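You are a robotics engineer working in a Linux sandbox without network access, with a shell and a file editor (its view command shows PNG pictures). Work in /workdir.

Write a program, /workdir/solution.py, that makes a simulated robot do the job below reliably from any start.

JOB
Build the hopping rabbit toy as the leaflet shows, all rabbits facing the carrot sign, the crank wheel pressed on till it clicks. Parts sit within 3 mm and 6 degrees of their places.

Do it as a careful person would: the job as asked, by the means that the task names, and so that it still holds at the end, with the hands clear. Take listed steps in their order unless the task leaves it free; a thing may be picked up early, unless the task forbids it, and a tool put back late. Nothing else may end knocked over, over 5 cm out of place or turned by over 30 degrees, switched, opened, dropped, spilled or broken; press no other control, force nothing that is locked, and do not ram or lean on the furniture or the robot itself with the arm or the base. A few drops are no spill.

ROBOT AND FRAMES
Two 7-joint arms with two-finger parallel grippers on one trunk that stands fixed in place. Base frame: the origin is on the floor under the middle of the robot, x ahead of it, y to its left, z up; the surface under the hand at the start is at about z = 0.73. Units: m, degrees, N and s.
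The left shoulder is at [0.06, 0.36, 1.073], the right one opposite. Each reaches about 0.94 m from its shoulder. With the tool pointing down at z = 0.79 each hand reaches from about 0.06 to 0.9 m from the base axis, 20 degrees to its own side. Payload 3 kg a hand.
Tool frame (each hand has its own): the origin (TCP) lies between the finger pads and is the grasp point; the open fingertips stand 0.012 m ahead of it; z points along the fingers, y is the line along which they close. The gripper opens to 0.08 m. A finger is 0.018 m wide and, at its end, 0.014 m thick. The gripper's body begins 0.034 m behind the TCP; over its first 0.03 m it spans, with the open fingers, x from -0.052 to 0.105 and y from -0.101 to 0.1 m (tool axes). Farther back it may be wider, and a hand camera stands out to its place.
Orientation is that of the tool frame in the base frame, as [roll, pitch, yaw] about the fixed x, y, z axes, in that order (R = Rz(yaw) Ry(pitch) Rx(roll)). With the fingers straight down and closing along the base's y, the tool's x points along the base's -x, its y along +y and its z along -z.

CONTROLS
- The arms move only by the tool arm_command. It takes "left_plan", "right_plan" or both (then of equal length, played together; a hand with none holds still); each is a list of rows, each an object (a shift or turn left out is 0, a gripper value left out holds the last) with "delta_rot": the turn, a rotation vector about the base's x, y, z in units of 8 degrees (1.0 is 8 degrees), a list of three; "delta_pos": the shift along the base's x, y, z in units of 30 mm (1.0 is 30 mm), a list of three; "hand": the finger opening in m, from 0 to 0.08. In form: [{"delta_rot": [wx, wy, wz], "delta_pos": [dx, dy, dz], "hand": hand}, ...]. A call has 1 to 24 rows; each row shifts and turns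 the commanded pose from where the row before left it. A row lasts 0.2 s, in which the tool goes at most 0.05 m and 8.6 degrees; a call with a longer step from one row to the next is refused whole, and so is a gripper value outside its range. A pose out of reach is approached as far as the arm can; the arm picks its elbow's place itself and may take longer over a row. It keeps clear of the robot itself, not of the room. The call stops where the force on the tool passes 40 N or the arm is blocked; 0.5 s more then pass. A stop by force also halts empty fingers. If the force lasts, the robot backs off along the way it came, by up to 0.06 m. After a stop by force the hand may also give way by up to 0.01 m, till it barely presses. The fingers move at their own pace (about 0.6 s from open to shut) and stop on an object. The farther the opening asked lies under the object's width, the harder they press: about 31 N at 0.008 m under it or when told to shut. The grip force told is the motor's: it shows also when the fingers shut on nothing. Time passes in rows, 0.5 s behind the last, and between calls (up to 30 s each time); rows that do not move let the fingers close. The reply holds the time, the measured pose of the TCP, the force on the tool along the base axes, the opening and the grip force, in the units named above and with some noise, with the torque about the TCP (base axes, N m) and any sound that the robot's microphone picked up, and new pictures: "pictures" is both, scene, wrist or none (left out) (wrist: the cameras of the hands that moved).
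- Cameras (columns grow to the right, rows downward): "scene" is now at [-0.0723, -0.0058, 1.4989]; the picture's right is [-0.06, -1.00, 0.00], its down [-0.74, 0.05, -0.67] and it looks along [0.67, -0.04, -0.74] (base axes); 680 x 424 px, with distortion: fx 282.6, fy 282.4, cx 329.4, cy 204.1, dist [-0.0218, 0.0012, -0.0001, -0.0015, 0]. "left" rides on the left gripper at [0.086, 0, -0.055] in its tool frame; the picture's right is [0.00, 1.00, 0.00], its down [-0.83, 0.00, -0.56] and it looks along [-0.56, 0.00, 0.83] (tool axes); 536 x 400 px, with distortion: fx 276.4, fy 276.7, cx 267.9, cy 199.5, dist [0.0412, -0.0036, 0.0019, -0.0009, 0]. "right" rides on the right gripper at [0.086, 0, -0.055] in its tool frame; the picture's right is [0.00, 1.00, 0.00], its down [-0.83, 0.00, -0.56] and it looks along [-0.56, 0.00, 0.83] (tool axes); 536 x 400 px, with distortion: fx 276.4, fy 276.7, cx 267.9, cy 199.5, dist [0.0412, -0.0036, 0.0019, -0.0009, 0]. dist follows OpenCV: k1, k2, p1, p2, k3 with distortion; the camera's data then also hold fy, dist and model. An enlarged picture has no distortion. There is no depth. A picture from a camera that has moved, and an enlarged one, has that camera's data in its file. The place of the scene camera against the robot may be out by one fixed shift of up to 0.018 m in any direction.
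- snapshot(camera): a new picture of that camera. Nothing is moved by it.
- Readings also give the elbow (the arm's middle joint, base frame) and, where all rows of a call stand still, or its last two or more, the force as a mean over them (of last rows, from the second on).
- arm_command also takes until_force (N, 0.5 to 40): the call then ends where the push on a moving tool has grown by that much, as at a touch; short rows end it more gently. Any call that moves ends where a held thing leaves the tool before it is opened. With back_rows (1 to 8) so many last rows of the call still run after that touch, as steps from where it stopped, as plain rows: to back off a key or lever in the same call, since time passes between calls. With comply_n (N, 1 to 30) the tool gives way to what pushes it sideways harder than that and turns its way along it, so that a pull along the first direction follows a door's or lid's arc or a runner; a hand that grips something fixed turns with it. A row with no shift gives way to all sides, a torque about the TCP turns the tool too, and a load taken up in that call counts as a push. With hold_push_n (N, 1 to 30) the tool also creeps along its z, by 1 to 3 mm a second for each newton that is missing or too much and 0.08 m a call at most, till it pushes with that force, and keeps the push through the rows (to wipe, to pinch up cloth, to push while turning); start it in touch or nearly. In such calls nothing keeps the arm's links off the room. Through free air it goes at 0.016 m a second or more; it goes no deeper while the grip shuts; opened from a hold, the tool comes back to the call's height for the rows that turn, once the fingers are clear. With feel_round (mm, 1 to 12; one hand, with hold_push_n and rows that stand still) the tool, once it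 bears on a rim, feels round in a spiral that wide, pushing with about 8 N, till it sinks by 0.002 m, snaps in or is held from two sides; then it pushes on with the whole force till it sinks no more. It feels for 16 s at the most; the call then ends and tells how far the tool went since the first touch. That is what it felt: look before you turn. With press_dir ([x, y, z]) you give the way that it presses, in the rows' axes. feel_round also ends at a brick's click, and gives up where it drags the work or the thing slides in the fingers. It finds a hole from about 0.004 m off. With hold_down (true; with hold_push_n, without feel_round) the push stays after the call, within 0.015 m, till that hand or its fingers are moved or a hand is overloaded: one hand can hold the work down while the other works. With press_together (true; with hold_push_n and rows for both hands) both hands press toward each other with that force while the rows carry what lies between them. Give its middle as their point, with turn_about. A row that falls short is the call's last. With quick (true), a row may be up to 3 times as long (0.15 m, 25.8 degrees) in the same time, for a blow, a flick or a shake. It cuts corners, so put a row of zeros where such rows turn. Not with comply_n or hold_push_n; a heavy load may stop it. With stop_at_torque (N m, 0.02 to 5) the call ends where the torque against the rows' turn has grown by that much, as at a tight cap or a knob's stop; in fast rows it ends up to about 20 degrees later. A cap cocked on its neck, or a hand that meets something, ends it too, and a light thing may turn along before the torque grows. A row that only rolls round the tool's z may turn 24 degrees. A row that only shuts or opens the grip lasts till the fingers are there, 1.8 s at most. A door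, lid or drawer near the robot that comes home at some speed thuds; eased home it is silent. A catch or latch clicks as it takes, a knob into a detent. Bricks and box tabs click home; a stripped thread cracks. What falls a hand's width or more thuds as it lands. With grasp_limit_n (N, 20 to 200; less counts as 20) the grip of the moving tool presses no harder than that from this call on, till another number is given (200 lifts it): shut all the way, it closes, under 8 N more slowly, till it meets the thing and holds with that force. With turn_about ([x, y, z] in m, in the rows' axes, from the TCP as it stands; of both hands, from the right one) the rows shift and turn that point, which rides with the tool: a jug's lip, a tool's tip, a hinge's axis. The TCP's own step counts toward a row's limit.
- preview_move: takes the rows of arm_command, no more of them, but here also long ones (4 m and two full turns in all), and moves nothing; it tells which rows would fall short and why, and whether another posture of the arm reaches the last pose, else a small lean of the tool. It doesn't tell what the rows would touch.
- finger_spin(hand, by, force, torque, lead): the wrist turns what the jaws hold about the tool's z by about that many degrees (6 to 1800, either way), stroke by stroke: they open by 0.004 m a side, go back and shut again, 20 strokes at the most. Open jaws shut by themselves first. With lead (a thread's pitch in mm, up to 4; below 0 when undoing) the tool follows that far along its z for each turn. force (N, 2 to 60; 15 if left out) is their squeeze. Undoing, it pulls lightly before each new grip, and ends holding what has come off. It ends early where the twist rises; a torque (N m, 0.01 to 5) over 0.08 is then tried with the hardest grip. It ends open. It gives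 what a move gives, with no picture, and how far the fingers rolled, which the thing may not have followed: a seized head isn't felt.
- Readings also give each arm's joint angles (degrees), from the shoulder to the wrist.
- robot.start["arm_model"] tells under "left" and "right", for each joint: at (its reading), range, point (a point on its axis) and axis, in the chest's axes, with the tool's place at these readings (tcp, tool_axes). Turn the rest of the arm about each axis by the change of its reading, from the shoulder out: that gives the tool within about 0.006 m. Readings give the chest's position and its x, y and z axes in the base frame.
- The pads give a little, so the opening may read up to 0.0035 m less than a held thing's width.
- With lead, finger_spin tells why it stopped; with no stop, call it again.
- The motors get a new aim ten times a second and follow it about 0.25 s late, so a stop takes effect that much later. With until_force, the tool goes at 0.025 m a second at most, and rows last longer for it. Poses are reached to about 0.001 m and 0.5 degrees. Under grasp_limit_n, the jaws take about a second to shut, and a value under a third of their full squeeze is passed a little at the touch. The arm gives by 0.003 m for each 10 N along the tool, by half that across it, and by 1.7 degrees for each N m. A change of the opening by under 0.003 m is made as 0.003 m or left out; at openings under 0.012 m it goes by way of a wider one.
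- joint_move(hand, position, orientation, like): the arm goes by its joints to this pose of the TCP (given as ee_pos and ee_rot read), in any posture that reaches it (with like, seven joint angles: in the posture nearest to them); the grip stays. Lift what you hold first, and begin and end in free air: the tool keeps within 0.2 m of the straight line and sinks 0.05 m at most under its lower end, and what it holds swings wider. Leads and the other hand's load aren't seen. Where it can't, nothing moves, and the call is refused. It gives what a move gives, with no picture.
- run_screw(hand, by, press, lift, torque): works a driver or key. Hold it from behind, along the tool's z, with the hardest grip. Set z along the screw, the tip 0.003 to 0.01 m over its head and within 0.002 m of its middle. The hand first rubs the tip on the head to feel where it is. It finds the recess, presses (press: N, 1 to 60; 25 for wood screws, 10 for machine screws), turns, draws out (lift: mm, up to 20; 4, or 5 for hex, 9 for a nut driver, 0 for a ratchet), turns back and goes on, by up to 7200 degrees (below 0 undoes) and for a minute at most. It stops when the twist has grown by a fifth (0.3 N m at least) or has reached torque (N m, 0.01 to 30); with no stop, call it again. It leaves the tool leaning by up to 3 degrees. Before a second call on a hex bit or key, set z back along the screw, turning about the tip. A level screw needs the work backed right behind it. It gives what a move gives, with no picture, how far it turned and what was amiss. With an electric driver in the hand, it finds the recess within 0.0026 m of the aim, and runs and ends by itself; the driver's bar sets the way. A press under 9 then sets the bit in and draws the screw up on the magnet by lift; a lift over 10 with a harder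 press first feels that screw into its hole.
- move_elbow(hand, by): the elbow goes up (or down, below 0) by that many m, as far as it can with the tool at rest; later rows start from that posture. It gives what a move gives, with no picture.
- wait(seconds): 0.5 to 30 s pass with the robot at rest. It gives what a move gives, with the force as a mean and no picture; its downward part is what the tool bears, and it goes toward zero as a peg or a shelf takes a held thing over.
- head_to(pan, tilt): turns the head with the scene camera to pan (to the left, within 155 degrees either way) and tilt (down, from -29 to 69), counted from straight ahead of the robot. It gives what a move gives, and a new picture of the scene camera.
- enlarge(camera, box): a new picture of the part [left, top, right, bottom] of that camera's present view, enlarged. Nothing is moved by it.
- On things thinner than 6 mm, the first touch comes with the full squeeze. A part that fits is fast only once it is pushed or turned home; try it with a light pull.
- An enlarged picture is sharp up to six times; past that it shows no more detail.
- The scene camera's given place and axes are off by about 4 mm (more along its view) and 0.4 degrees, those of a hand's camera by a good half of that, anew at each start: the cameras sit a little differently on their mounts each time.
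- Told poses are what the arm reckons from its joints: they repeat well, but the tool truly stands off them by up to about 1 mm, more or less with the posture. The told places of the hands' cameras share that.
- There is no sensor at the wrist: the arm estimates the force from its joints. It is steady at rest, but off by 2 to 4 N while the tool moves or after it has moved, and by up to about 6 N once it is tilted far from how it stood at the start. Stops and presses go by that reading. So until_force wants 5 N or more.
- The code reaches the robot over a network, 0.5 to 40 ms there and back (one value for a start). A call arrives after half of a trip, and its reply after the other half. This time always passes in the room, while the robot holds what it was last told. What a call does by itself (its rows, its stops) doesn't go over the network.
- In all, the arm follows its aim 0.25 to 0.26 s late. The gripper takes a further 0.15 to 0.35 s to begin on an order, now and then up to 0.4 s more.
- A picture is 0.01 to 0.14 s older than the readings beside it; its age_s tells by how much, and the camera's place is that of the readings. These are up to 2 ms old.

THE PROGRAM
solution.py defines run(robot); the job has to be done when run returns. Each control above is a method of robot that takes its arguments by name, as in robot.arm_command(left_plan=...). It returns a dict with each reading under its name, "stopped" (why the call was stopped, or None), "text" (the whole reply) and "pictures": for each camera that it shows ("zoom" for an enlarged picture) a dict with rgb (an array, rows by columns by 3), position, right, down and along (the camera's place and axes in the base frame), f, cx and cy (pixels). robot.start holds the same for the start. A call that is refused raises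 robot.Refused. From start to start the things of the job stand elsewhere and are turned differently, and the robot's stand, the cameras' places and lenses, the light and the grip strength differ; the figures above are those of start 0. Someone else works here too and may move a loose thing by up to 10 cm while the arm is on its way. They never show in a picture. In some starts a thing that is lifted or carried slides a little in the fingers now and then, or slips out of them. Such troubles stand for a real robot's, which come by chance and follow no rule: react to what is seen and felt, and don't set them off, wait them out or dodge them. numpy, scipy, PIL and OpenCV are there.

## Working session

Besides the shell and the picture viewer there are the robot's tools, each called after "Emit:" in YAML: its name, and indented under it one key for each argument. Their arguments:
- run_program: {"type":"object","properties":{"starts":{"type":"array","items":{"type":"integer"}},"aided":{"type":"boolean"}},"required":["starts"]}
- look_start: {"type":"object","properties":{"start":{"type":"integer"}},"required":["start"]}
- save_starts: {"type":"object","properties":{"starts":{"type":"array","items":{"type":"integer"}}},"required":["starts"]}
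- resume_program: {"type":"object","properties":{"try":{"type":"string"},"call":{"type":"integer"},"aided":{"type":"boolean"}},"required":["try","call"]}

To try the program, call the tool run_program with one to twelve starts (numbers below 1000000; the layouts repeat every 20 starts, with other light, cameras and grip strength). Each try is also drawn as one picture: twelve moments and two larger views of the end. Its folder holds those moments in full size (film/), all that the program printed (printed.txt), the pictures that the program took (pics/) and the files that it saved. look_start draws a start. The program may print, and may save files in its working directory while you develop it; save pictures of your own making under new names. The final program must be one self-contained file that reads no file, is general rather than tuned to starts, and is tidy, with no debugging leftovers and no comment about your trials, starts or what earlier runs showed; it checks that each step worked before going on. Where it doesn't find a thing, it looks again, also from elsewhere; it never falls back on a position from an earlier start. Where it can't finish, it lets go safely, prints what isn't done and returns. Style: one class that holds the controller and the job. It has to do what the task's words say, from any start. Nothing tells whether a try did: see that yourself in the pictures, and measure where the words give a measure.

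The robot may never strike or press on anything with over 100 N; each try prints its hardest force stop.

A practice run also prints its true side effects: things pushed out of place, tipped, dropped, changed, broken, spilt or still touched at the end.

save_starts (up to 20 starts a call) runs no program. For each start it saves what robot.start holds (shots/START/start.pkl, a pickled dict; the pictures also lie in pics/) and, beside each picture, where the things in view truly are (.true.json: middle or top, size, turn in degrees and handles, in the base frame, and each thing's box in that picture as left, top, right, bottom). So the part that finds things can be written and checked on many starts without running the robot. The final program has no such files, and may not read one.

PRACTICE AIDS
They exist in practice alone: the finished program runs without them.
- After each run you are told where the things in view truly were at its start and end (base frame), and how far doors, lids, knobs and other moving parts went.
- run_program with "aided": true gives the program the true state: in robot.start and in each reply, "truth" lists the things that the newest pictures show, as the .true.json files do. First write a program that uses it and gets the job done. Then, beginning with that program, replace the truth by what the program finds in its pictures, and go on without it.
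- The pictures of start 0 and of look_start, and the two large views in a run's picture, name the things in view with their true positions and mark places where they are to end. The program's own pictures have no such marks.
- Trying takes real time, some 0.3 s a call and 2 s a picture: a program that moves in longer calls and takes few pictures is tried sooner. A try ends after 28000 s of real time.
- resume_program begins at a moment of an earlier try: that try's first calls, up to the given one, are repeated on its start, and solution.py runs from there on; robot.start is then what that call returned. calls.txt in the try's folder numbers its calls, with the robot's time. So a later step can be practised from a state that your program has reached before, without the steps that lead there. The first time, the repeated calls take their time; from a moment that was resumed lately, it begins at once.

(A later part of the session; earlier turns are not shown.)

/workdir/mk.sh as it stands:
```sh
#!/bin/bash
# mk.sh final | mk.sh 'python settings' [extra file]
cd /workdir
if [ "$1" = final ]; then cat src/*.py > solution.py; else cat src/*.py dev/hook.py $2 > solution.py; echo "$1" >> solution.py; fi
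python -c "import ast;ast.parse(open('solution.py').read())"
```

Emit:
run_program:
  starts: [113,114,115,116,117,118,119,120,121,122,123,124]

```text
start 113: the program ran to its end; ended at 501 s after 437 calls; force stops 0; side effects: none; picture: runs/054_start113/film.png
truly, at the start (base frame, m): end wall middle [0.685, 0.19, 0.804], turned -90.0 degrees; end wall middle [0.685, 0.245, 0.804], turned -90.0 degrees; cam shaft middle [0.57, -0.007, 0.779], turned -146.0 degrees; grass deck middle [0.493, 0.0, 0.765], turned -90.0 degrees; guide block middle [0.545, -0.185, 0.763], turned -90.0 degrees; white hopping rabbit middle [0.545, 0.17, 0.807], turned -90.0 degrees; guide block middle [0.545, -0.24, 0.763], turned -90.0 degrees; pink hopping rabbit middle [0.545, 0.242, 0.807], turned -90.0 degrees; guide block middle [0.545, -0.295, 0.763], turned -90.0 degrees; yellow hopping rabbit middle [0.545, 0.314, 0.807], turned -90.0 degrees; carrot sign middle [0.685, -0.29, 0.787], turned -90.0 degrees; crank wheel middle [0.685, -0.21, 0.772], turned 163.0 degrees; cam toy board middle [0.615, 0.0, 0.757], turned -90.0 degrees; toy plinth middle [0.675, 0.0, 0.759], turned -90.0 degrees
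truly, at the end (base frame, m): end wall middle [0.676, -0.1, 0.811], turned -90.0 degrees; end wall middle [0.676, 0.1, 0.811], turned -90.0 degrees; cam shaft middle [0.676, -0.007, 0.804], turned 176.0 degrees; grass deck middle [0.676, 0.0, 0.855], turned -90.0 degrees; guide block middle [0.676, 0.066, 0.859], turned -90.0 degrees; white hopping rabbit middle [0.675, 0.067, 0.875], turned -90.0 degrees; guide block middle [0.675, 0.012, 0.859], turned -90.0 degrees; pink hopping rabbit middle [0.675, 0.012, 0.885], turned -90.0 degrees; guide block middle [0.676, -0.041, 0.859], turned -90.0 degrees; yellow hopping rabbit middle [0.676, -0.042, 0.885], turned -90.0 degrees; carrot sign middle [0.676, -0.082, 0.884], turned -90.0 degrees; crank wheel middle [0.676, -0.131, 0.806], turned 0.0 degrees
The toy is built.

start 114: the program ran to its end; ended at 474 s after 436 calls; force stops 0; side effects: none; picture: runs/054_start114/film.png
truly, at the start (base frame, m): end wall middle [0.635, 0.24, 0.804], turned -90.0 degrees; end wall middle [0.635, 0.295, 0.804], turned -90.0 degrees; cam shaft middle [0.52, 0.043, 0.779], turned -146.0 degrees; grass deck middle [0.443, 0.05, 0.765], turned -90.0 degrees; guide block middle [0.495, -0.135, 0.763], turned -90.0 degrees; white hopping rabbit middle [0.495, 0.22, 0.807], turned -90.0 degrees; guide block middle [0.495, -0.19, 0.763], turned -90.0 degrees; pink hopping rabbit middle [0.495, 0.292, 0.807], turned -90.0 degrees; guide block middle [0.495, -0.245, 0.763], turned -90.0 degrees; yellow hopping rabbit middle [0.495, 0.364, 0.807], turned -90.0 degrees; carrot sign middle [0.635, -0.24, 0.787], turned -90.0 degrees; crank wheel middle [0.635, -0.159, 0.772], turned 163.0 degrees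; toy plinth middle [0.625, 0.05, 0.759], turned -90.0 degrees; cam toy board middle [0.565, 0.05, 0.757], turned -90.0 degrees
truly, at the end (base frame, m): end wall middle [0.625, -0.05, 0.811], turned -90.0 degrees; end wall middle [0.626, 0.15, 0.811], turned -90.0 degrees; cam shaft middle [0.626, 0.044, 0.804], turned 6.0 degrees; grass deck middle [0.626, 0.05, 0.855], turned -90.0 degrees; guide block middle [0.626, 0.116, 0.859], turned -90.0 degrees; white hopping rabbit middle [0.626, 0.117, 0.875], turned -90.0 degrees; guide block middle [0.625, 0.062, 0.859], turned -90.0 degrees; pink hopping rabbit middle [0.625, 0.063, 0.885], turned -90.0 degrees; guide block middle [0.626, 0.008, 0.859], turned -90.0 degrees; yellow hopping rabbit middle [0.626, 0.009, 0.885], turned -90.0 degrees; carrot sign middle [0.626, -0.032, 0.884], turned -90.0 degrees; crank wheel middle [0.626, -0.08, 0.806], turned 180.0 degrees
The toy is built.

start 115: the program ran to its end; ended at 594 s after 511 calls; force stops 0; side effects: none; picture: runs/054_start115/film.png
truly, at the start (base frame, m): end wall middle [0.685, 0.24, 0.804], turned -90.0 degrees; end wall middle [0.685, 0.295, 0.804], turned -90.0 degrees; cam shaft middle [0.57, 0.043, 0.779], turned -146.0 degrees; grass deck middle [0.493, 0.05, 0.765], turned -90.0 degrees; guide block middle [0.545, -0.135, 0.763], turned -90.0 degrees; white hopping rabbit middle [0.545, 0.22, 0.807], turned -90.0 degrees; guide block middle [0.545, -0.19, 0.763], turned -90.0 degrees; pink hopping rabbit middle [0.545, 0.292, 0.807], turned -90.0 degrees; guide block middle [0.545, -0.245, 0.763], turned -90.0 degrees; yellow hopping rabbit middle [0.545, 0.364, 0.807], turned -90.0 degrees; carrot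 sign middle [0.685, -0.24, 0.787], turned -90.0 degrees; crank wheel middle [0.685, -0.16, 0.772], turned 163.0 degrees; cam toy board middle [0.615, 0.05, 0.757], turned -90.0 degrees; toy plinth middle [0.675, 0.05, 0.759], turned -90.0 degrees
truly, at the end (base frame, m): end wall middle [0.675, -0.05, 0.811], turned -90.0 degrees; end wall middle [0.675, 0.15, 0.811], turned -90.0 degrees; cam shaft middle [0.675, 0.044, 0.804], turned 163.0 degrees; grass deck middle [0.675, 0.05, 0.855], turned -90.0 degrees; guide block middle [0.675, 0.116, 0.859], turned -90.0 degrees; white hopping rabbit middle [0.676, 0.117, 0.875], turned -90.0 degrees; guide block middle [0.675, 0.062, 0.859], turned -90.0 degrees; pink hopping rabbit middle [0.675, 0.062, 0.885], turned -90.0 degrees; guide block middle [0.675, 0.008, 0.859], turned -90.0 degrees; yellow hopping rabbit middle [0.676, 0.009, 0.885], turned -90.0 degrees; carrot sign middle [0.676, -0.032, 0.884], turned -90.0 degrees; crank wheel middle [0.675, -0.081, 0.806], turned 1.0 degrees
the left wall slipped out of the fingers; trying again
the left wall is not where it should be; trying again
The toy is built.

start 116: the program ran to its end; ended at 468 s after 405 calls; force stops 0; side effects: none; picture: runs/054_start116/film.png
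truly, at the start (base frame, m): end wall middle [0.685, 0.19, 0.804], turned -90.0 degrees; end wall middle [0.685, 0.245, 0.804], turned -90.0 degrees; cam shaft middle [0.57, -0.007, 0.779], turned -146.0 degrees; grass deck middle [0.493, 0.0, 0.765], turned -90.0 degrees; guide block middle [0.545, -0.185, 0.763], turned -90.0 degrees; white hopping rabbit middle [0.545, 0.17, 0.807], turned -90.0 degrees; guide block middle [0.545, -0.24, 0.763], turned -90.0 degrees; pink hopping rabbit middle [0.545, 0.242, 0.807], turned -90.0 degrees; guide block middle [0.545, -0.295, 0.763], turned -90.0 degrees; yellow hopping rabbit middle [0.545, 0.314, 0.807], turned -90.0 degrees; carrot sign middle [0.685, -0.29, 0.787], turned -90.0 degrees; crank wheel middle [0.685, -0.21, 0.772], turned 163.0 degrees; cam toy board middle [0.615, 0.0, 0.757], turned -90.0 degrees; toy plinth middle [0.675, 0.0, 0.759], turned -90.0 degrees
truly, at the end (base frame, m): end wall middle [0.675, -0.1, 0.811], turned -90.0 degrees; end wall middle [0.675, 0.1, 0.811], turned -90.0 degrees; cam shaft middle [0.675, -0.007, 0.804], turned 172.0 degrees; grass deck middle [0.676, 0.0, 0.855], turned -90.0 degrees; guide block middle [0.675, 0.066, 0.859], turned -90.0 degrees; white hopping rabbit middle [0.676, 0.066, 0.875], turned -90.0 degrees; guide block middle [0.676, 0.012, 0.859], turned -90.0 degrees; pink hopping rabbit middle [0.675, 0.012, 0.886], turned -90.0 degrees; guide block middle [0.676, -0.042, 0.859], turned -90.0 degrees; yellow hopping rabbit middle [0.677, -0.042, 0.885], turned -90.0 degrees; carrot sign middle [0.676, -0.083, 0.884], turned -90.0 degrees; crank wheel middle [0.675, -0.131, 0.806], turned 178.0 degrees
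the crank wheel does not sit right
The toy is built.

start 117: the program ran to its end; ended at 475 s after 412 calls; force stops 0; side effects: none; picture: runs/054_start117/film.png
truly, at the start (base frame, m): end wall middle [0.735, 0.24, 0.804], turned -90.0 degrees; end wall middle [0.735, 0.295, 0.804], turned -90.0 degrees; cam shaft middle [0.62, 0.043, 0.779], turned -146.0 degrees; grass deck middle [0.543, 0.05, 0.765], turned -90.0 degrees; guide block middle [0.595, -0.135, 0.763], turned -90.0 degrees; white hopping rabbit middle [0.595, 0.22, 0.807], turned -90.0 degrees; guide block middle [0.595, -0.19, 0.763], turned -90.0 degrees; pink hopping rabbit middle [0.595, 0.292, 0.807], turned -90.0 degrees; guide block middle [0.595, -0.245, 0.763], turned -90.0 degrees; yellow hopping rabbit middle [0.595, 0.364, 0.807], turned -90.0 degrees; carrot sign middle [0.735, -0.24, 0.787], turned -90.0 degrees; crank wheel middle [0.735, -0.16, 0.772], turned 163.0 degrees; cam toy board middle [0.665, 0.05, 0.757], turned -90.0 degrees; toy plinth middle [0.725, 0.05, 0.759], turned -90.0 degrees
truly, at the end (base frame, m): end wall middle [0.725, -0.05, 0.811], turned -90.0 degrees; end wall middle [0.725, 0.15, 0.811], turned -90.0 degrees; cam shaft middle [0.726, 0.044, 0.804], turned 46.0 degrees; grass deck middle [0.726, 0.05, 0.855], turned -90.0 degrees; guide block middle [0.726, 0.116, 0.859], turned -90.0 degrees; white hopping rabbit middle [0.726, 0.116, 0.875], turned -90.0 degrees; guide block middle [0.726, 0.062, 0.859], turned -90.0 degrees; pink hopping rabbit middle [0.725, 0.062, 0.885], turned -90.0 degrees; guide block middle [0.726, 0.007, 0.859], turned -90.0 degrees; yellow hopping rabbit middle [0.727, 0.008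, 0.885], turned -90.0 degrees; carrot sign middle [0.726, -0.032, 0.884], turned -90.0 degrees; crank wheel middle [0.726, -0.08, 0.806], turned 0.0 degrees
The toy is built.

start 118: the program ran to its end; ended at 490 s after 429 calls; force stops 0; side effects: none; picture: runs/054_start118/film.png
truly, at the start (base frame, m): end wall middle [0.635, 0.14, 0.804], turned -90.0 degrees; end wall middle [0.635, 0.195, 0.804], turned -90.0 degrees; cam shaft middle [0.52, -0.057, 0.779], turned -146.0 degrees; grass deck middle [0.443, -0.05, 0.765], turned -90.0 degrees; guide block middle [0.495, -0.235, 0.763], turned -90.0 degrees; white hopping rabbit middle [0.495, 0.12, 0.807], turned -90.0 degrees; guide block middle [0.495, -0.29, 0.763], turned -90.0 degrees; pink hopping rabbit middle [0.495, 0.192, 0.807], turned -90.0 degrees; guide block middle [0.495, -0.345, 0.763], turned -90.0 degrees; yellow hopping rabbit middle [0.495, 0.264, 0.807], turned -90.0 degrees; carrot sign middle [0.635, -0.34, 0.787], turned -90.0 degrees; crank wheel middle [0.635, -0.259, 0.772], turned 163.0 degrees; toy plinth middle [0.625, -0.05, 0.759], turned -90.0 degrees; cam toy board middle [0.565, -0.05, 0.757], turned -90.0 degrees; cam toy leaflet middle [0.857, -0.127, 0.863], turned -90.0 degrees
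truly, at the end (base frame, m): end wall middle [0.625, -0.15, 0.811], turned -90.0 degrees; end wall middle [0.625, 0.051, 0.811], turned -90.0 degrees; cam shaft middle [0.625, -0.056, 0.804], turned 135.0 degrees; grass deck middle [0.625, -0.05, 0.855], turned -90.0 degrees; guide block middle [0.625, 0.016, 0.859], turned -90.0 degrees; white hopping rabbit middle [0.624, 0.016, 0.875], turned -90.0 degrees; guide block middle [0.625, -0.038, 0.859], turned -90.0 degrees; pink hopping rabbit middle [0.624, -0.037, 0.885], turned -90.0 degrees; guide block middle [0.625, -0.092, 0.859], turned -90.0 degrees; yellow hopping rabbit middle [0.626, -0.091, 0.885], turned -90.0 degrees; carrot sign middle [0.625, -0.132, 0.884], turned -90.0 degrees; crank wheel middle [0.625, -0.18, 0.806], turned 0.0 degrees
the deck slipped out of the fingers; trying again
The toy is built.

start 119: the program ran to its end; ended at 476 s after 405 calls; force stops 0; side effects: none; picture: runs/054_start119/film.png
truly, at the start (base frame, m): end wall middle [0.635, 0.19, 0.804], turned -90.0 degrees; end wall middle [0.635, 0.245, 0.804], turned -90.0 degrees; cam shaft middle [0.52, -0.007, 0.779], turned -146.0 degrees; grass deck middle [0.443, 0.0, 0.765], turned -90.0 degrees; guide block middle [0.495, -0.185, 0.763], turned -90.0 degrees; white hopping rabbit middle [0.495, 0.17, 0.807], turned -90.0 degrees; guide block middle [0.495, -0.24, 0.763], turned -90.0 degrees; pink hopping rabbit middle [0.495, 0.242, 0.807], turned -90.0 degrees; guide block middle [0.495, -0.295, 0.763], turned -90.0 degrees; yellow hopping rabbit middle [0.495, 0.314, 0.807], turned -90.0 degrees; carrot sign middle [0.635, -0.29, 0.787], turned -90.0 degrees; crank wheel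 middle [0.635, -0.21, 0.772], turned 163.0 degrees; toy plinth middle [0.625, 0.0, 0.759], turned -90.0 degrees; cam toy board middle [0.565, 0.0, 0.757], turned -90.0 degrees; cam toy leaflet middle [0.852, 0.076, 0.863], turned -88.0 degrees
truly, at the end (base frame, m): end wall middle [0.626, -0.1, 0.811], turned -90.0 degrees; end wall middle [0.626, 0.1, 0.811], turned -90.0 degrees; cam shaft middle [0.626, -0.007, 0.804], turned 9.0 degrees; grass deck middle [0.626, 0.0, 0.855], turned -90.0 degrees; guide block middle [0.625, 0.067, 0.859], turned -90.0 degrees; white hopping rabbit middle [0.625, 0.067, 0.875], turned -90.0 degrees; guide block middle [0.625, 0.012, 0.859], turned -90.0 degrees; pink hopping rabbit middle [0.625, 0.013, 0.885], turned -90.0 degrees; guide block middle [0.626, -0.042, 0.859], turned -90.0 degrees; yellow hopping rabbit middle [0.626, -0.041, 0.886], turned -90.0 degrees; carrot sign middle [0.626, -0.082, 0.884], turned -90.0 degrees; crank wheel middle [0.626, -0.131, 0.806], turned 1.0 degrees
The toy is built.

start 120: the program ran to its end; ended at 496 s after 462 calls; force stops 0; side effects: none; picture: runs/054_start120/film.png
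truly, at the start (base frame, m): end wall middle [0.685, 0.14, 0.804], turned -90.0 degrees; end wall middle [0.685, 0.195, 0.804], turned -90.0 degrees; cam shaft middle [0.57, -0.057, 0.779], turned -146.0 degrees; grass deck middle [0.493, -0.05, 0.765], turned -90.0 degrees; guide block middle [0.545, -0.235, 0.763], turned -90.0 degrees; white hopping rabbit middle [0.545, 0.12, 0.807], turned -90.0 degrees; guide block middle [0.545, -0.29, 0.763], turned -90.0 degrees; pink hopping rabbit middle [0.545, 0.192, 0.807], turned -90.0 degrees; guide block middle [0.545, -0.345, 0.763], turned -90.0 degrees; yellow hopping rabbit middle [0.545, 0.264, 0.807], turned -90.0 degrees; carrot sign middle [0.685, -0.34, 0.787], turned -90.0 degrees; crank wheel middle [0.685, -0.259, 0.772], turned 163.0 degrees; cam toy board middle [0.615, -0.05, 0.757], turned -90.0 degrees; toy plinth middle [0.675, -0.05, 0.759], turned -90.0 degrees
truly, at the end (base frame, m): end wall middle [0.675, -0.15, 0.811], turned -90.0 degrees; end wall middle [0.676, 0.05, 0.811], turned -90.0 degrees; cam shaft middle [0.675, -0.056, 0.804], turned 174.0 degrees; grass deck middle [0.676, -0.05, 0.855], turned -90.0 degrees; guide block middle [0.676, 0.016, 0.859], turned -90.0 degrees; white hopping rabbit middle [0.676, 0.017, 0.875], turned -90.0 degrees; guide block middle [0.676, -0.038, 0.859], turned -90.0 degrees; pink hopping rabbit middle [0.675, -0.038, 0.885], turned -90.0 degrees; guide block middle [0.676, -0.092, 0.859], turned -90.0 degrees; yellow hopping rabbit middle [0.677, -0.092, 0.885], turned -90.0 degrees; carrot sign middle [0.676, -0.132, 0.884], turned -90.0 degrees; crank wheel middle [0.675, -0.181, 0.806], turned 0.0 degrees
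The toy is built.

start 121: the program ran to its end; ended at 467 s after 414 calls; force stops 0; side effects: none; picture: runs/054_start121/film.png
truly, at the start (base frame, m): end wall middle [0.735, 0.19, 0.804], turned -90.0 degrees; end wall middle [0.735, 0.245, 0.804], turned -90.0 degrees; cam shaft middle [0.62, -0.007, 0.779], turned -146.0 degrees; grass deck middle [0.543, 0.0, 0.765], turned -90.0 degrees; guide block middle [0.595, -0.185, 0.763], turned -90.0 degrees; white hopping rabbit middle [0.595, 0.171, 0.807], turned -90.0 degrees; guide block middle [0.595, -0.24, 0.763], turned -90.0 degrees; pink hopping rabbit middle [0.595, 0.243, 0.807], turned -90.0 degrees; guide block middle [0.595, -0.295, 0.763], turned -90.0 degrees; yellow hopping rabbit middle [0.595, 0.315, 0.807], turned -90.0 degrees; carrot sign middle [0.735, -0.29, 0.787], turned -90.0 degrees; crank wheel middle [0.735, -0.209, 0.772], turned 163.0 degrees; toy plinth middle [0.725, 0.0, 0.759], turned -90.0 degrees; cam toy board middle [0.665, 0.0, 0.757], turned -90.0 degrees
truly, at the end (base frame, m): end wall middle [0.725, -0.1, 0.811], turned -90.0 degrees; end wall middle [0.725, 0.1, 0.811], turned -90.0 degrees; cam shaft middle [0.726, -0.006, 0.804], turned 4.0 degrees; grass deck middle [0.725, 0.0, 0.855], turned -90.0 degrees; guide block middle [0.725, 0.066, 0.859], turned -90.0 degrees; white hopping rabbit middle [0.725, 0.067, 0.875], turned -90.0 degrees; guide block middle [0.725, 0.012, 0.859], turned -90.0 degrees; pink hopping rabbit middle [0.725, 0.013, 0.885], turned -90.0 degrees; guide block middle [0.726, -0.041, 0.859], turned -90.0 degrees; yellow hopping rabbit middle [0.726, -0.041, 0.885], turned -90.0 degrees; carrot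 sign middle [0.726, -0.082, 0.884], turned -90.0 degrees; crank wheel middle [0.726, -0.131, 0.806], turned 0.0 degrees
The toy is built.

start 122: the program ran to its end; ended at 503 s after 456 calls; force stops 0; side effects: none; picture: runs/054_start122/film.png
truly, at the start (base frame, m): end wall middle [0.635, 0.24, 0.804], turned -90.0 degrees; end wall middle [0.635, 0.295, 0.804], turned -90.0 degrees; cam shaft middle [0.52, 0.043, 0.779], turned -146.0 degrees; grass deck middle [0.443, 0.05, 0.765], turned -90.0 degrees; guide block middle [0.495, -0.135, 0.763], turned -90.0 degrees; white hopping rabbit middle [0.495, 0.22, 0.807], turned -90.0 degrees; guide block middle [0.495, -0.19, 0.763], turned -90.0 degrees; pink hopping rabbit middle [0.495, 0.292, 0.807], turned -90.0 degrees; guide block middle [0.495, -0.245, 0.763], turned -90.0 degrees; yellow hopping rabbit middle [0.495, 0.364, 0.807], turned -90.0 degrees; carrot sign middle [0.635, -0.24, 0.787], turned -90.0 degrees; crank wheel middle [0.635, -0.16, 0.772], turned 163.0 degrees; cam toy board middle [0.565, 0.05, 0.757], turned -90.0 degrees; toy plinth middle [0.625, 0.05, 0.759], turned -90.0 degrees
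truly, at the end (base frame, m): end wall middle [0.625, -0.05, 0.811], turned -90.0 degrees; end wall middle [0.626, 0.151, 0.811], turned -90.0 degrees; cam shaft middle [0.625, 0.045, 0.804], turned 3.0 degrees; grass deck middle [0.626, 0.05, 0.855], turned -90.0 degrees; guide block middle [0.626, 0.116, 0.859], turned -90.0 degrees; white hopping rabbit middle [0.626, 0.116, 0.875], turned -90.0 degrees; guide block middle [0.626, 0.062, 0.859], turned -90.0 degrees; pink hopping rabbit middle [0.625, 0.063, 0.885], turned -90.0 degrees; guide block middle [0.626, 0.008, 0.859], turned -90.0 degrees; yellow hopping rabbit middle [0.626, 0.008, 0.885], turned -90.0 degrees; carrot sign middle [0.626, -0.032, 0.884], turned -90.0 degrees; crank wheel middle [0.626, -0.08, 0.806], turned 180.0 degrees
The toy is built.

start 123: the program ran to its end; ended at 454 s after 407 calls; force stops 0; side effects: none; picture: runs/054_start123/film.png
truly, at the start (base frame, m): end wall middle [0.585, 0.09, 0.804], turned -90.0 degrees; end wall middle [0.585, 0.145, 0.804], turned -90.0 degrees; cam shaft middle [0.47, -0.107, 0.779], turned -146.0 degrees; grass deck middle [0.393, -0.1, 0.765], turned -90.0 degrees; guide block middle [0.445, -0.285, 0.763], turned -90.0 degrees; white hopping rabbit middle [0.445, 0.07, 0.807], turned -90.0 degrees; guide block middle [0.445, -0.34, 0.763], turned -90.0 degrees; pink hopping rabbit middle [0.445, 0.142, 0.807], turned -90.0 degrees; guide block middle [0.445, -0.395, 0.763], turned -90.0 degrees; yellow hopping rabbit middle [0.445, 0.214, 0.807], turned -90.0 degrees; carrot sign middle [0.585, -0.39, 0.787], turned -90.0 degrees; crank wheel middle [0.585, -0.31, 0.772], turned 163.0 degrees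; toy plinth middle [0.575, -0.1, 0.759], turned -90.0 degrees; cam toy board middle [0.515, -0.1, 0.757], turned -90.0 degrees
truly, at the end (base frame, m): end wall middle [0.575, -0.2, 0.811], turned -90.0 degrees; end wall middle [0.575, 0.0, 0.811], turned -90.0 degrees; cam shaft middle [0.576, -0.106, 0.804], turned 6.0 degrees; grass deck middle [0.576, -0.1, 0.855], turned -90.0 degrees; guide block middle [0.575, -0.034, 0.859], turned -90.0 degrees; white hopping rabbit middle [0.575, -0.033, 0.875], turned -90.0 degrees; guide block middle [0.576, -0.088, 0.859], turned -90.0 degrees; pink hopping rabbit middle [0.575, -0.087, 0.885], turned -90.0 degrees; guide block middle [0.576, -0.142, 0.859], turned -90.0 degrees; yellow hopping rabbit middle [0.576, -0.142, 0.885], turned -90.0 degrees; carrot sign middle [0.576, -0.182, 0.884], turned -89.0 degrees; crank wheel middle [0.576, -0.231, 0.806], turned 180.0 degrees
The toy is built.

start 124: the program ran to its end; ended at 641 s after 516 calls; force stops 0; side effects: none; picture: runs/054_start124/film.png
truly, at the start (base frame, m): end wall middle [0.685, 0.24, 0.804], turned -90.0 degrees; end wall middle [0.685, 0.295, 0.804], turned -90.0 degrees; cam shaft middle [0.57, 0.043, 0.779], turned -146.0 degrees; grass deck middle [0.493, 0.05, 0.765], turned -90.0 degrees; guide block middle [0.545, -0.135, 0.763], turned -90.0 degrees; white hopping rabbit middle [0.545, 0.22, 0.807], turned -90.0 degrees; guide block middle [0.545, -0.19, 0.763], turned -90.0 degrees; pink hopping rabbit middle [0.545, 0.292, 0.807], turned -90.0 degrees; guide block middle [0.545, -0.245, 0.763], turned -90.0 degrees; yellow hopping rabbit middle [0.545, 0.364, 0.807], turned -90.0 degrees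; carrot sign middle [0.685, -0.24, 0.787], turned -90.0 degrees; crank wheel middle [0.685, -0.16, 0.772], turned 163.0 degrees; cam toy board middle [0.615, 0.05, 0.757], turned -90.0 degrees; toy plinth middle [0.675, 0.05, 0.759], turned -90.0 degrees
truly, at the end (base frame, m): end wall middle [0.675, -0.05, 0.811], turned -90.0 degrees; end wall middle [0.675, 0.15, 0.811], turned -90.0 degrees; cam shaft middle [0.675, 0.043, 0.804], turned 169.0 degrees; grass deck middle [0.676, 0.05, 0.855], turned -90.0 degrees; guide block middle [0.676, 0.116, 0.859], turned -90.0 degrees; white hopping rabbit middle [0.676, 0.116, 0.875], turned -91.0 degrees; guide block middle [0.676, 0.062, 0.859], turned -90.0 degrees; pink hopping rabbit middle [0.675, 0.063, 0.886], turned -90.0 degrees; guide block middle [0.676, 0.008, 0.859], turned -90.0 degrees; yellow hopping rabbit middle [0.676, 0.008, 0.885], turned -90.0 degrees; carrot sign middle [0.676, -0.032, 0.884], turned -90.0 degrees; crank wheel middle [0.676, -0.081, 0.806], turned -180.0 degrees
the right wall has slid in the fingers; trying again
the middle guide is not where it should be; trying again
the middle guide is not where it should be; trying again
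the middle guide is not where it should be; trying again
the middle guide is not where it should be; trying again
the middle guide is not where it should be; trying again
The toy is built.
```

View /workdir/runs/054_start124/film.png

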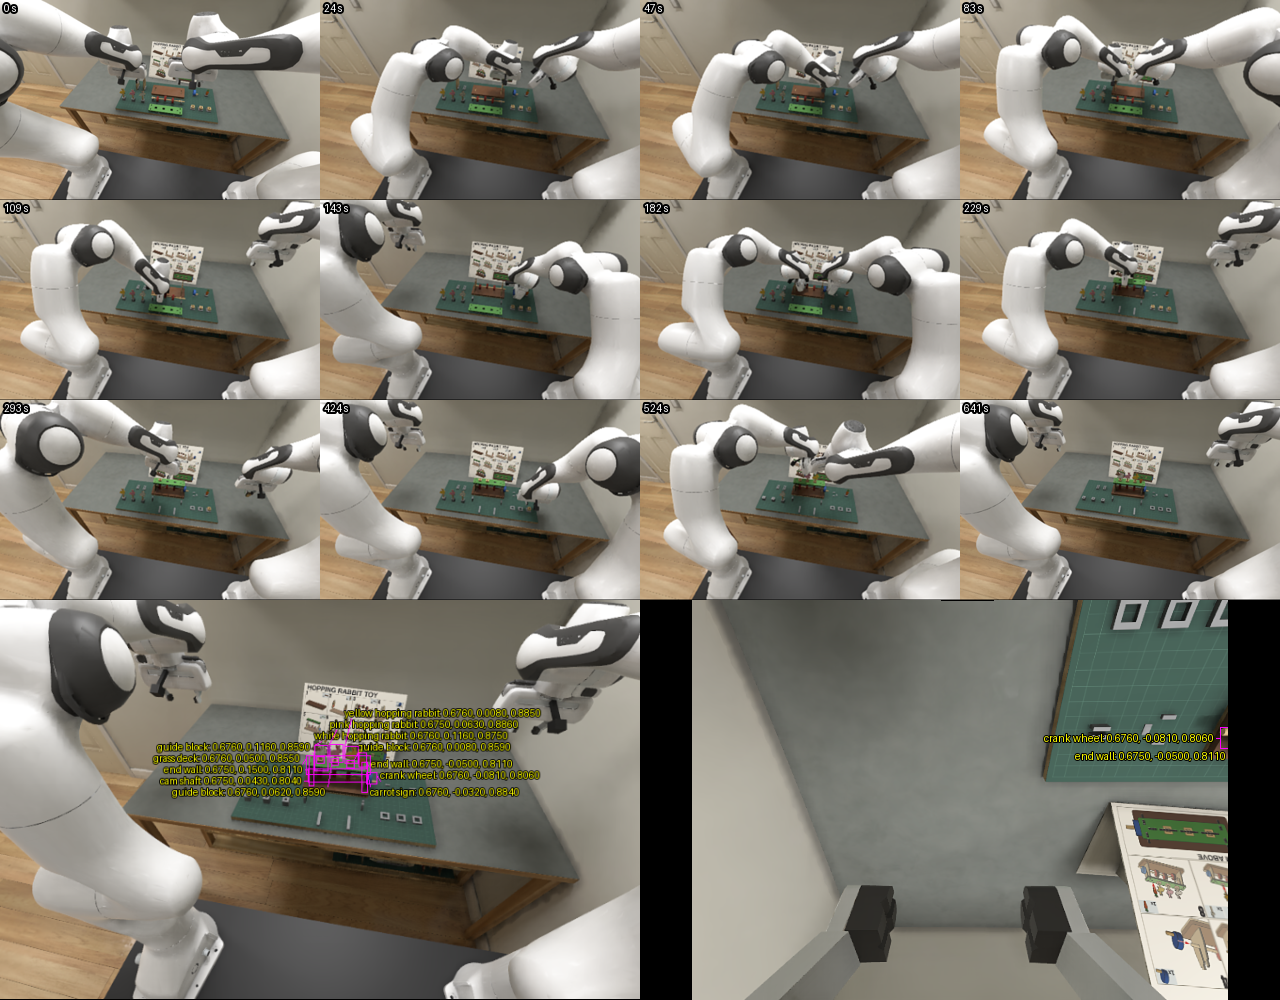

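```bash
cd /workdir && cp solution.py old/solution_054.py && ./mk.sh "" && ls runs/054_start124/pics | wc -l
```

```text
502
```

Emit:
run_program:
  starts: [124,116]
  aided: true

```text
start 124: the program ran to its end; ended at 481 s after 414 calls; force stops 0; side effects: none; picture: runs/055_start124/film.png
truly, at the start (base frame, m): end wall middle [0.685, 0.24, 0.804], turned -90.0 degrees; end wall middle [0.685, 0.295, 0.804], turned -90.0 degrees; cam shaft middle [0.57, 0.043, 0.779], turned -146.0 degrees; grass deck middle [0.493, 0.05, 0.765], turned -90.0 degrees; guide block middle [0.545, -0.135, 0.763], turned -90.0 degrees; white hopping rabbit middle [0.545, 0.22, 0.807], turned -90.0 degrees; guide block middle [0.545, -0.19, 0.763], turned -90.0 degrees; pink hopping rabbit middle [0.545, 0.292, 0.807], turned -90.0 degrees; guide block middle [0.545, -0.245, 0.763], turned -90.0 degrees; yellow hopping rabbit middle [0.545, 0.364, 0.807], turned -90.0 degrees; carrot sign middle [0.685, -0.24, 0.787], turned -90.0 degrees; crank wheel middle [0.685, -0.16, 0.772], turned 163.0 degrees; cam toy board middle [0.615, 0.05, 0.757], turned -90.0 degrees; toy plinth middle [0.675, 0.05, 0.759], turned -90.0 degrees
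truly, at the end (base frame, m): end wall middle [0.675, -0.05, 0.811], turned -90.0 degrees; end wall middle [0.676, 0.15, 0.811], turned -90.0 degrees; cam shaft middle [0.675, 0.044, 0.804], turned 5.0 degrees; grass deck middle [0.676, 0.05, 0.855], turned -90.0 degrees; guide block middle [0.676, 0.116, 0.859], turned -90.0 degrees; white hopping rabbit middle [0.677, 0.116, 0.875], turned -90.0 degrees; guide block middle [0.676, 0.062, 0.859], turned -90.0 degrees; pink hopping rabbit middle [0.675, 0.062, 0.886], turned -90.0 degrees; guide block middle [0.675, 0.008, 0.859], turned -90.0 degrees; yellow hopping rabbit middle [0.676, 0.009, 0.885], turned -90.0 degrees; carrot sign middle [0.676, -0.032, 0.884], turned -90.0 degrees; crank wheel middle [0.675, -0.081, 0.806], turned 180.0 degrees
The toy is built.
built 13 calls 414 clock 481.2

start 116: the program ran to its end; ended at 467 s after 405 calls; force stops 0; side effects: none; picture: runs/055_start116/film.png
truly, at the start (base frame, m): end wall middle [0.685, 0.19, 0.804], turned -90.0 degrees; end wall middle [0.685, 0.245, 0.804], turned -90.0 degrees; cam shaft middle [0.57, -0.007, 0.779], turned -146.0 degrees; grass deck middle [0.493, 0.0, 0.765], turned -90.0 degrees; guide block middle [0.545, -0.185, 0.763], turned -90.0 degrees; white hopping rabbit middle [0.545, 0.17, 0.807], turned -90.0 degrees; guide block middle [0.545, -0.24, 0.763], turned -90.0 degrees; pink hopping rabbit middle [0.545, 0.242, 0.807], turned -90.0 degrees; guide block middle [0.545, -0.295, 0.763], turned -90.0 degrees; yellow hopping rabbit middle [0.545, 0.314, 0.807], turned -90.0 degrees; carrot sign middle [0.685, -0.29, 0.787], turned -90.0 degrees; crank wheel middle [0.685, -0.21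, 0.772], turned 163.0 degrees; cam toy board middle [0.615, 0.0, 0.757], turned -90.0 degrees; toy plinth middle [0.675, 0.0, 0.759], turned -90.0 degrees
truly, at the end (base frame, m): end wall middle [0.675, -0.1, 0.811], turned -90.0 degrees; end wall middle [0.675, 0.1, 0.811], turned -90.0 degrees; cam shaft middle [0.675, -0.007, 0.804], turned 171.0 degrees; grass deck middle [0.676, 0.0, 0.855], turned -90.0 degrees; guide block middle [0.675, 0.067, 0.859], turned -90.0 degrees; white hopping rabbit middle [0.676, 0.067, 0.875], turned -90.0 degrees; guide block middle [0.675, 0.013, 0.859], turned -90.0 degrees; pink hopping rabbit middle [0.675, 0.013, 0.886], turned -90.0 degrees; guide block middle [0.676, -0.041, 0.859], turned -90.0 degrees; yellow hopping rabbit middle [0.676, -0.041, 0.885], turned -90.0 degrees; carrot sign middle [0.676, -0.082, 0.884], turned -90.0 degrees; crank wheel middle [0.675, -0.131, 0.806], turned 0.0 degrees
the crank wheel does not sit right
The toy is built.
built 13 calls 405 clock 466.8
```

```bash
cd /workdir; awk '$2>268 && $2<400 && ($4=="snapshot"||$4=="enlarge"){printf "%s:%s:%s ",$1,$2,substr($4,1,1)}' runs/054_start124/calls.txt; echo; ls runs/054_start124/pics | grep png | sed -n '120,190p' | tr '\n' ' '; dev/lg 055_start116 170 | awk '/INSPECT/{p=1} p'
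```

```text
221:271.8:s 222:271.8:e 224:274.6:s 225:274.7:e 229:281.2:s 230:281.2:e 232:284.1:s 233:284.1:e 236:292.7:s 237:292.7:e 240:303.4:s 241:303.5:e 244:312.0:s 245:312.0:e 248:321.5:s 249:321.6:e 252:329.2:s 253:329.2:e 256:338.6:s 257:338.7:e 260:346.4:s 261:346.4:e 269:372.6:s 270:372.6:e 272:379.0:s 273:379.5:s 274:379.5:e 275:379.7:s 276:379.7:e 277:379.9:s 278:379.9:e 279:380.1:s 280:380.1:e 282:383.4:s 283:387.2:s 284:387.2:e 286:395.8:s 287:395.8:e 289:398.6:s 290:398.6:e 
297_zoom.png 306_right.png 307_zoom.png 310_right.png 311_right.png 312_zoom.png 313_right.png 314_zoom.png 315_right.png 316_zoom.png 317_right.png 318_zoom.png 320_right.png 321_right.png 322_zoom.png 324_right.png 325_zoom.png 327_right.png 328_zoom.png 333_right.png 334_zoom.png 336_right.png 337_zoom.png 340_right.png 345_right.png 346_zoom.png 349_right.png 350_zoom.png 352_right.png 353_zoom.png 357_right.png 358_zoom.png 360_right.png 361_zoom.png 365_right.png 371_right.png 372_zoom.png 375_left.png 376_zoom.png 378_left.png 379_zoom.png 387_left.png 388_zoom.png 389_right.png 390_zoom.png 392_left.png 393_zoom.png 394_right.png 395_zoom.png 398_left.png 399_right.png 400_zoom.png 405_left.png 406_zoom.png 407_right.png 408_zoom.png 411_left.png 412_zoom.png 415_left.png 416_zoom.png 422_left.png 423_zoom.png 424_right.png 425_zoom.png 427_left.png 428_zoom.png 429_right.png 430_zoom.png 434_left.png 435_right.png 436_zoom.png == INSPECT call 390
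 move c391 t458 l err [0.3 0.1 0.2] F [-0.3, -0.2, 0.3] gap 80.0 at [620. 489. 1100.] q [-4 4 -9 110 1 66 -13]
 move c392 t461 r err [-0.4 0. -0.1] F [0.5, 1.7, 0.9] gap 79.8 at [537. -118. 997.] q [22 -4 6 144 20 16 -30]
 v107 c394 inspect plinth +12 moved [-2.02 -0.47 -0.04 0.05 0.13 -0.04] match 0.77 true [-0.6 -2.1 0.1]
 v108 c396 check yellow rabbit +0 moved [0.39 0.71 -3.25 0.04 0.87 -0.32] match 0.88 true [-0.5 -1.4 0.7]
 v109 c398 check pink rabbit +0 moved [0.01 0.57 -2.32 0.06 0.12 -0.43] match 0.90 true [-0.2 -1.6 -0.6]
 v110 c400 check white rabbit +0 moved [-0.21 0. -3.16 0.21 0.6 -0.24] match 0.87 true [-1. -2.4 0.6]
 v111 c402 check carrot sign +0 moved [0.89 0.02 -0.54 0.01 0.01 0.06] match 0.93 true [-0.6 -1.5 -0.1]
 v112 c404 check crank wheel +0 moved [-1.09 0.69 -3.19 0.11 -2.5 0.12] match 0.89 true [-0.9 -2.1 -0.3]
PRINT the crank wheel does not sit right
 move c405 t467 r err [-0.6 0.1 0.2] F [0.4, 0.3, 0.1] gap 79.8 at [619. -491. 1100.] q [-2 3 -11 110 0 66 -14]
PRINT The toy is built.
```

```bash
cd /workdir && ./mk.sh final && cmp solution.py old/solution_054.py && echo same && wc -l solution.py && ls src old runs | tail -80
```

```text
same
1771 solution.py
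033_start30
034_start12
035_start12
036_start11
036_start12
036_start22
036_start3
037_start3
038_start3
039_start0
039_start2
039_start4
039_start5
040_start0
040_start2
040_start4
041_start22
041_start41
041_start43
041_start44
041_start45
041_start46
041_start51
041_start52
042_start0
042_start1
042_start13
042_start2
042_start4
042_start5
043_start100
043_start101
043_start102
043_start103
043_start104
043_start105
043_start106
043_start107
043_start108
043_start109
043_start111
043_start112
044_start60
044_start61
044_start62
044_start63
044_start64
044_start65
045_start200
045_start206
046_start203
046_start211
047_start213
047_start218
048_start218
049_start218
050_start218
051_start201
051_start204
053_start201
054_start113
054_start114
054_start115
054_start116
054_start117
054_start118
054_start119
054_start120
054_start121
054_start122
054_start123
054_start124
055_start116
055_start124

src:
10_geom.py
20_kit.py
30_vision.py
40_job.py
```

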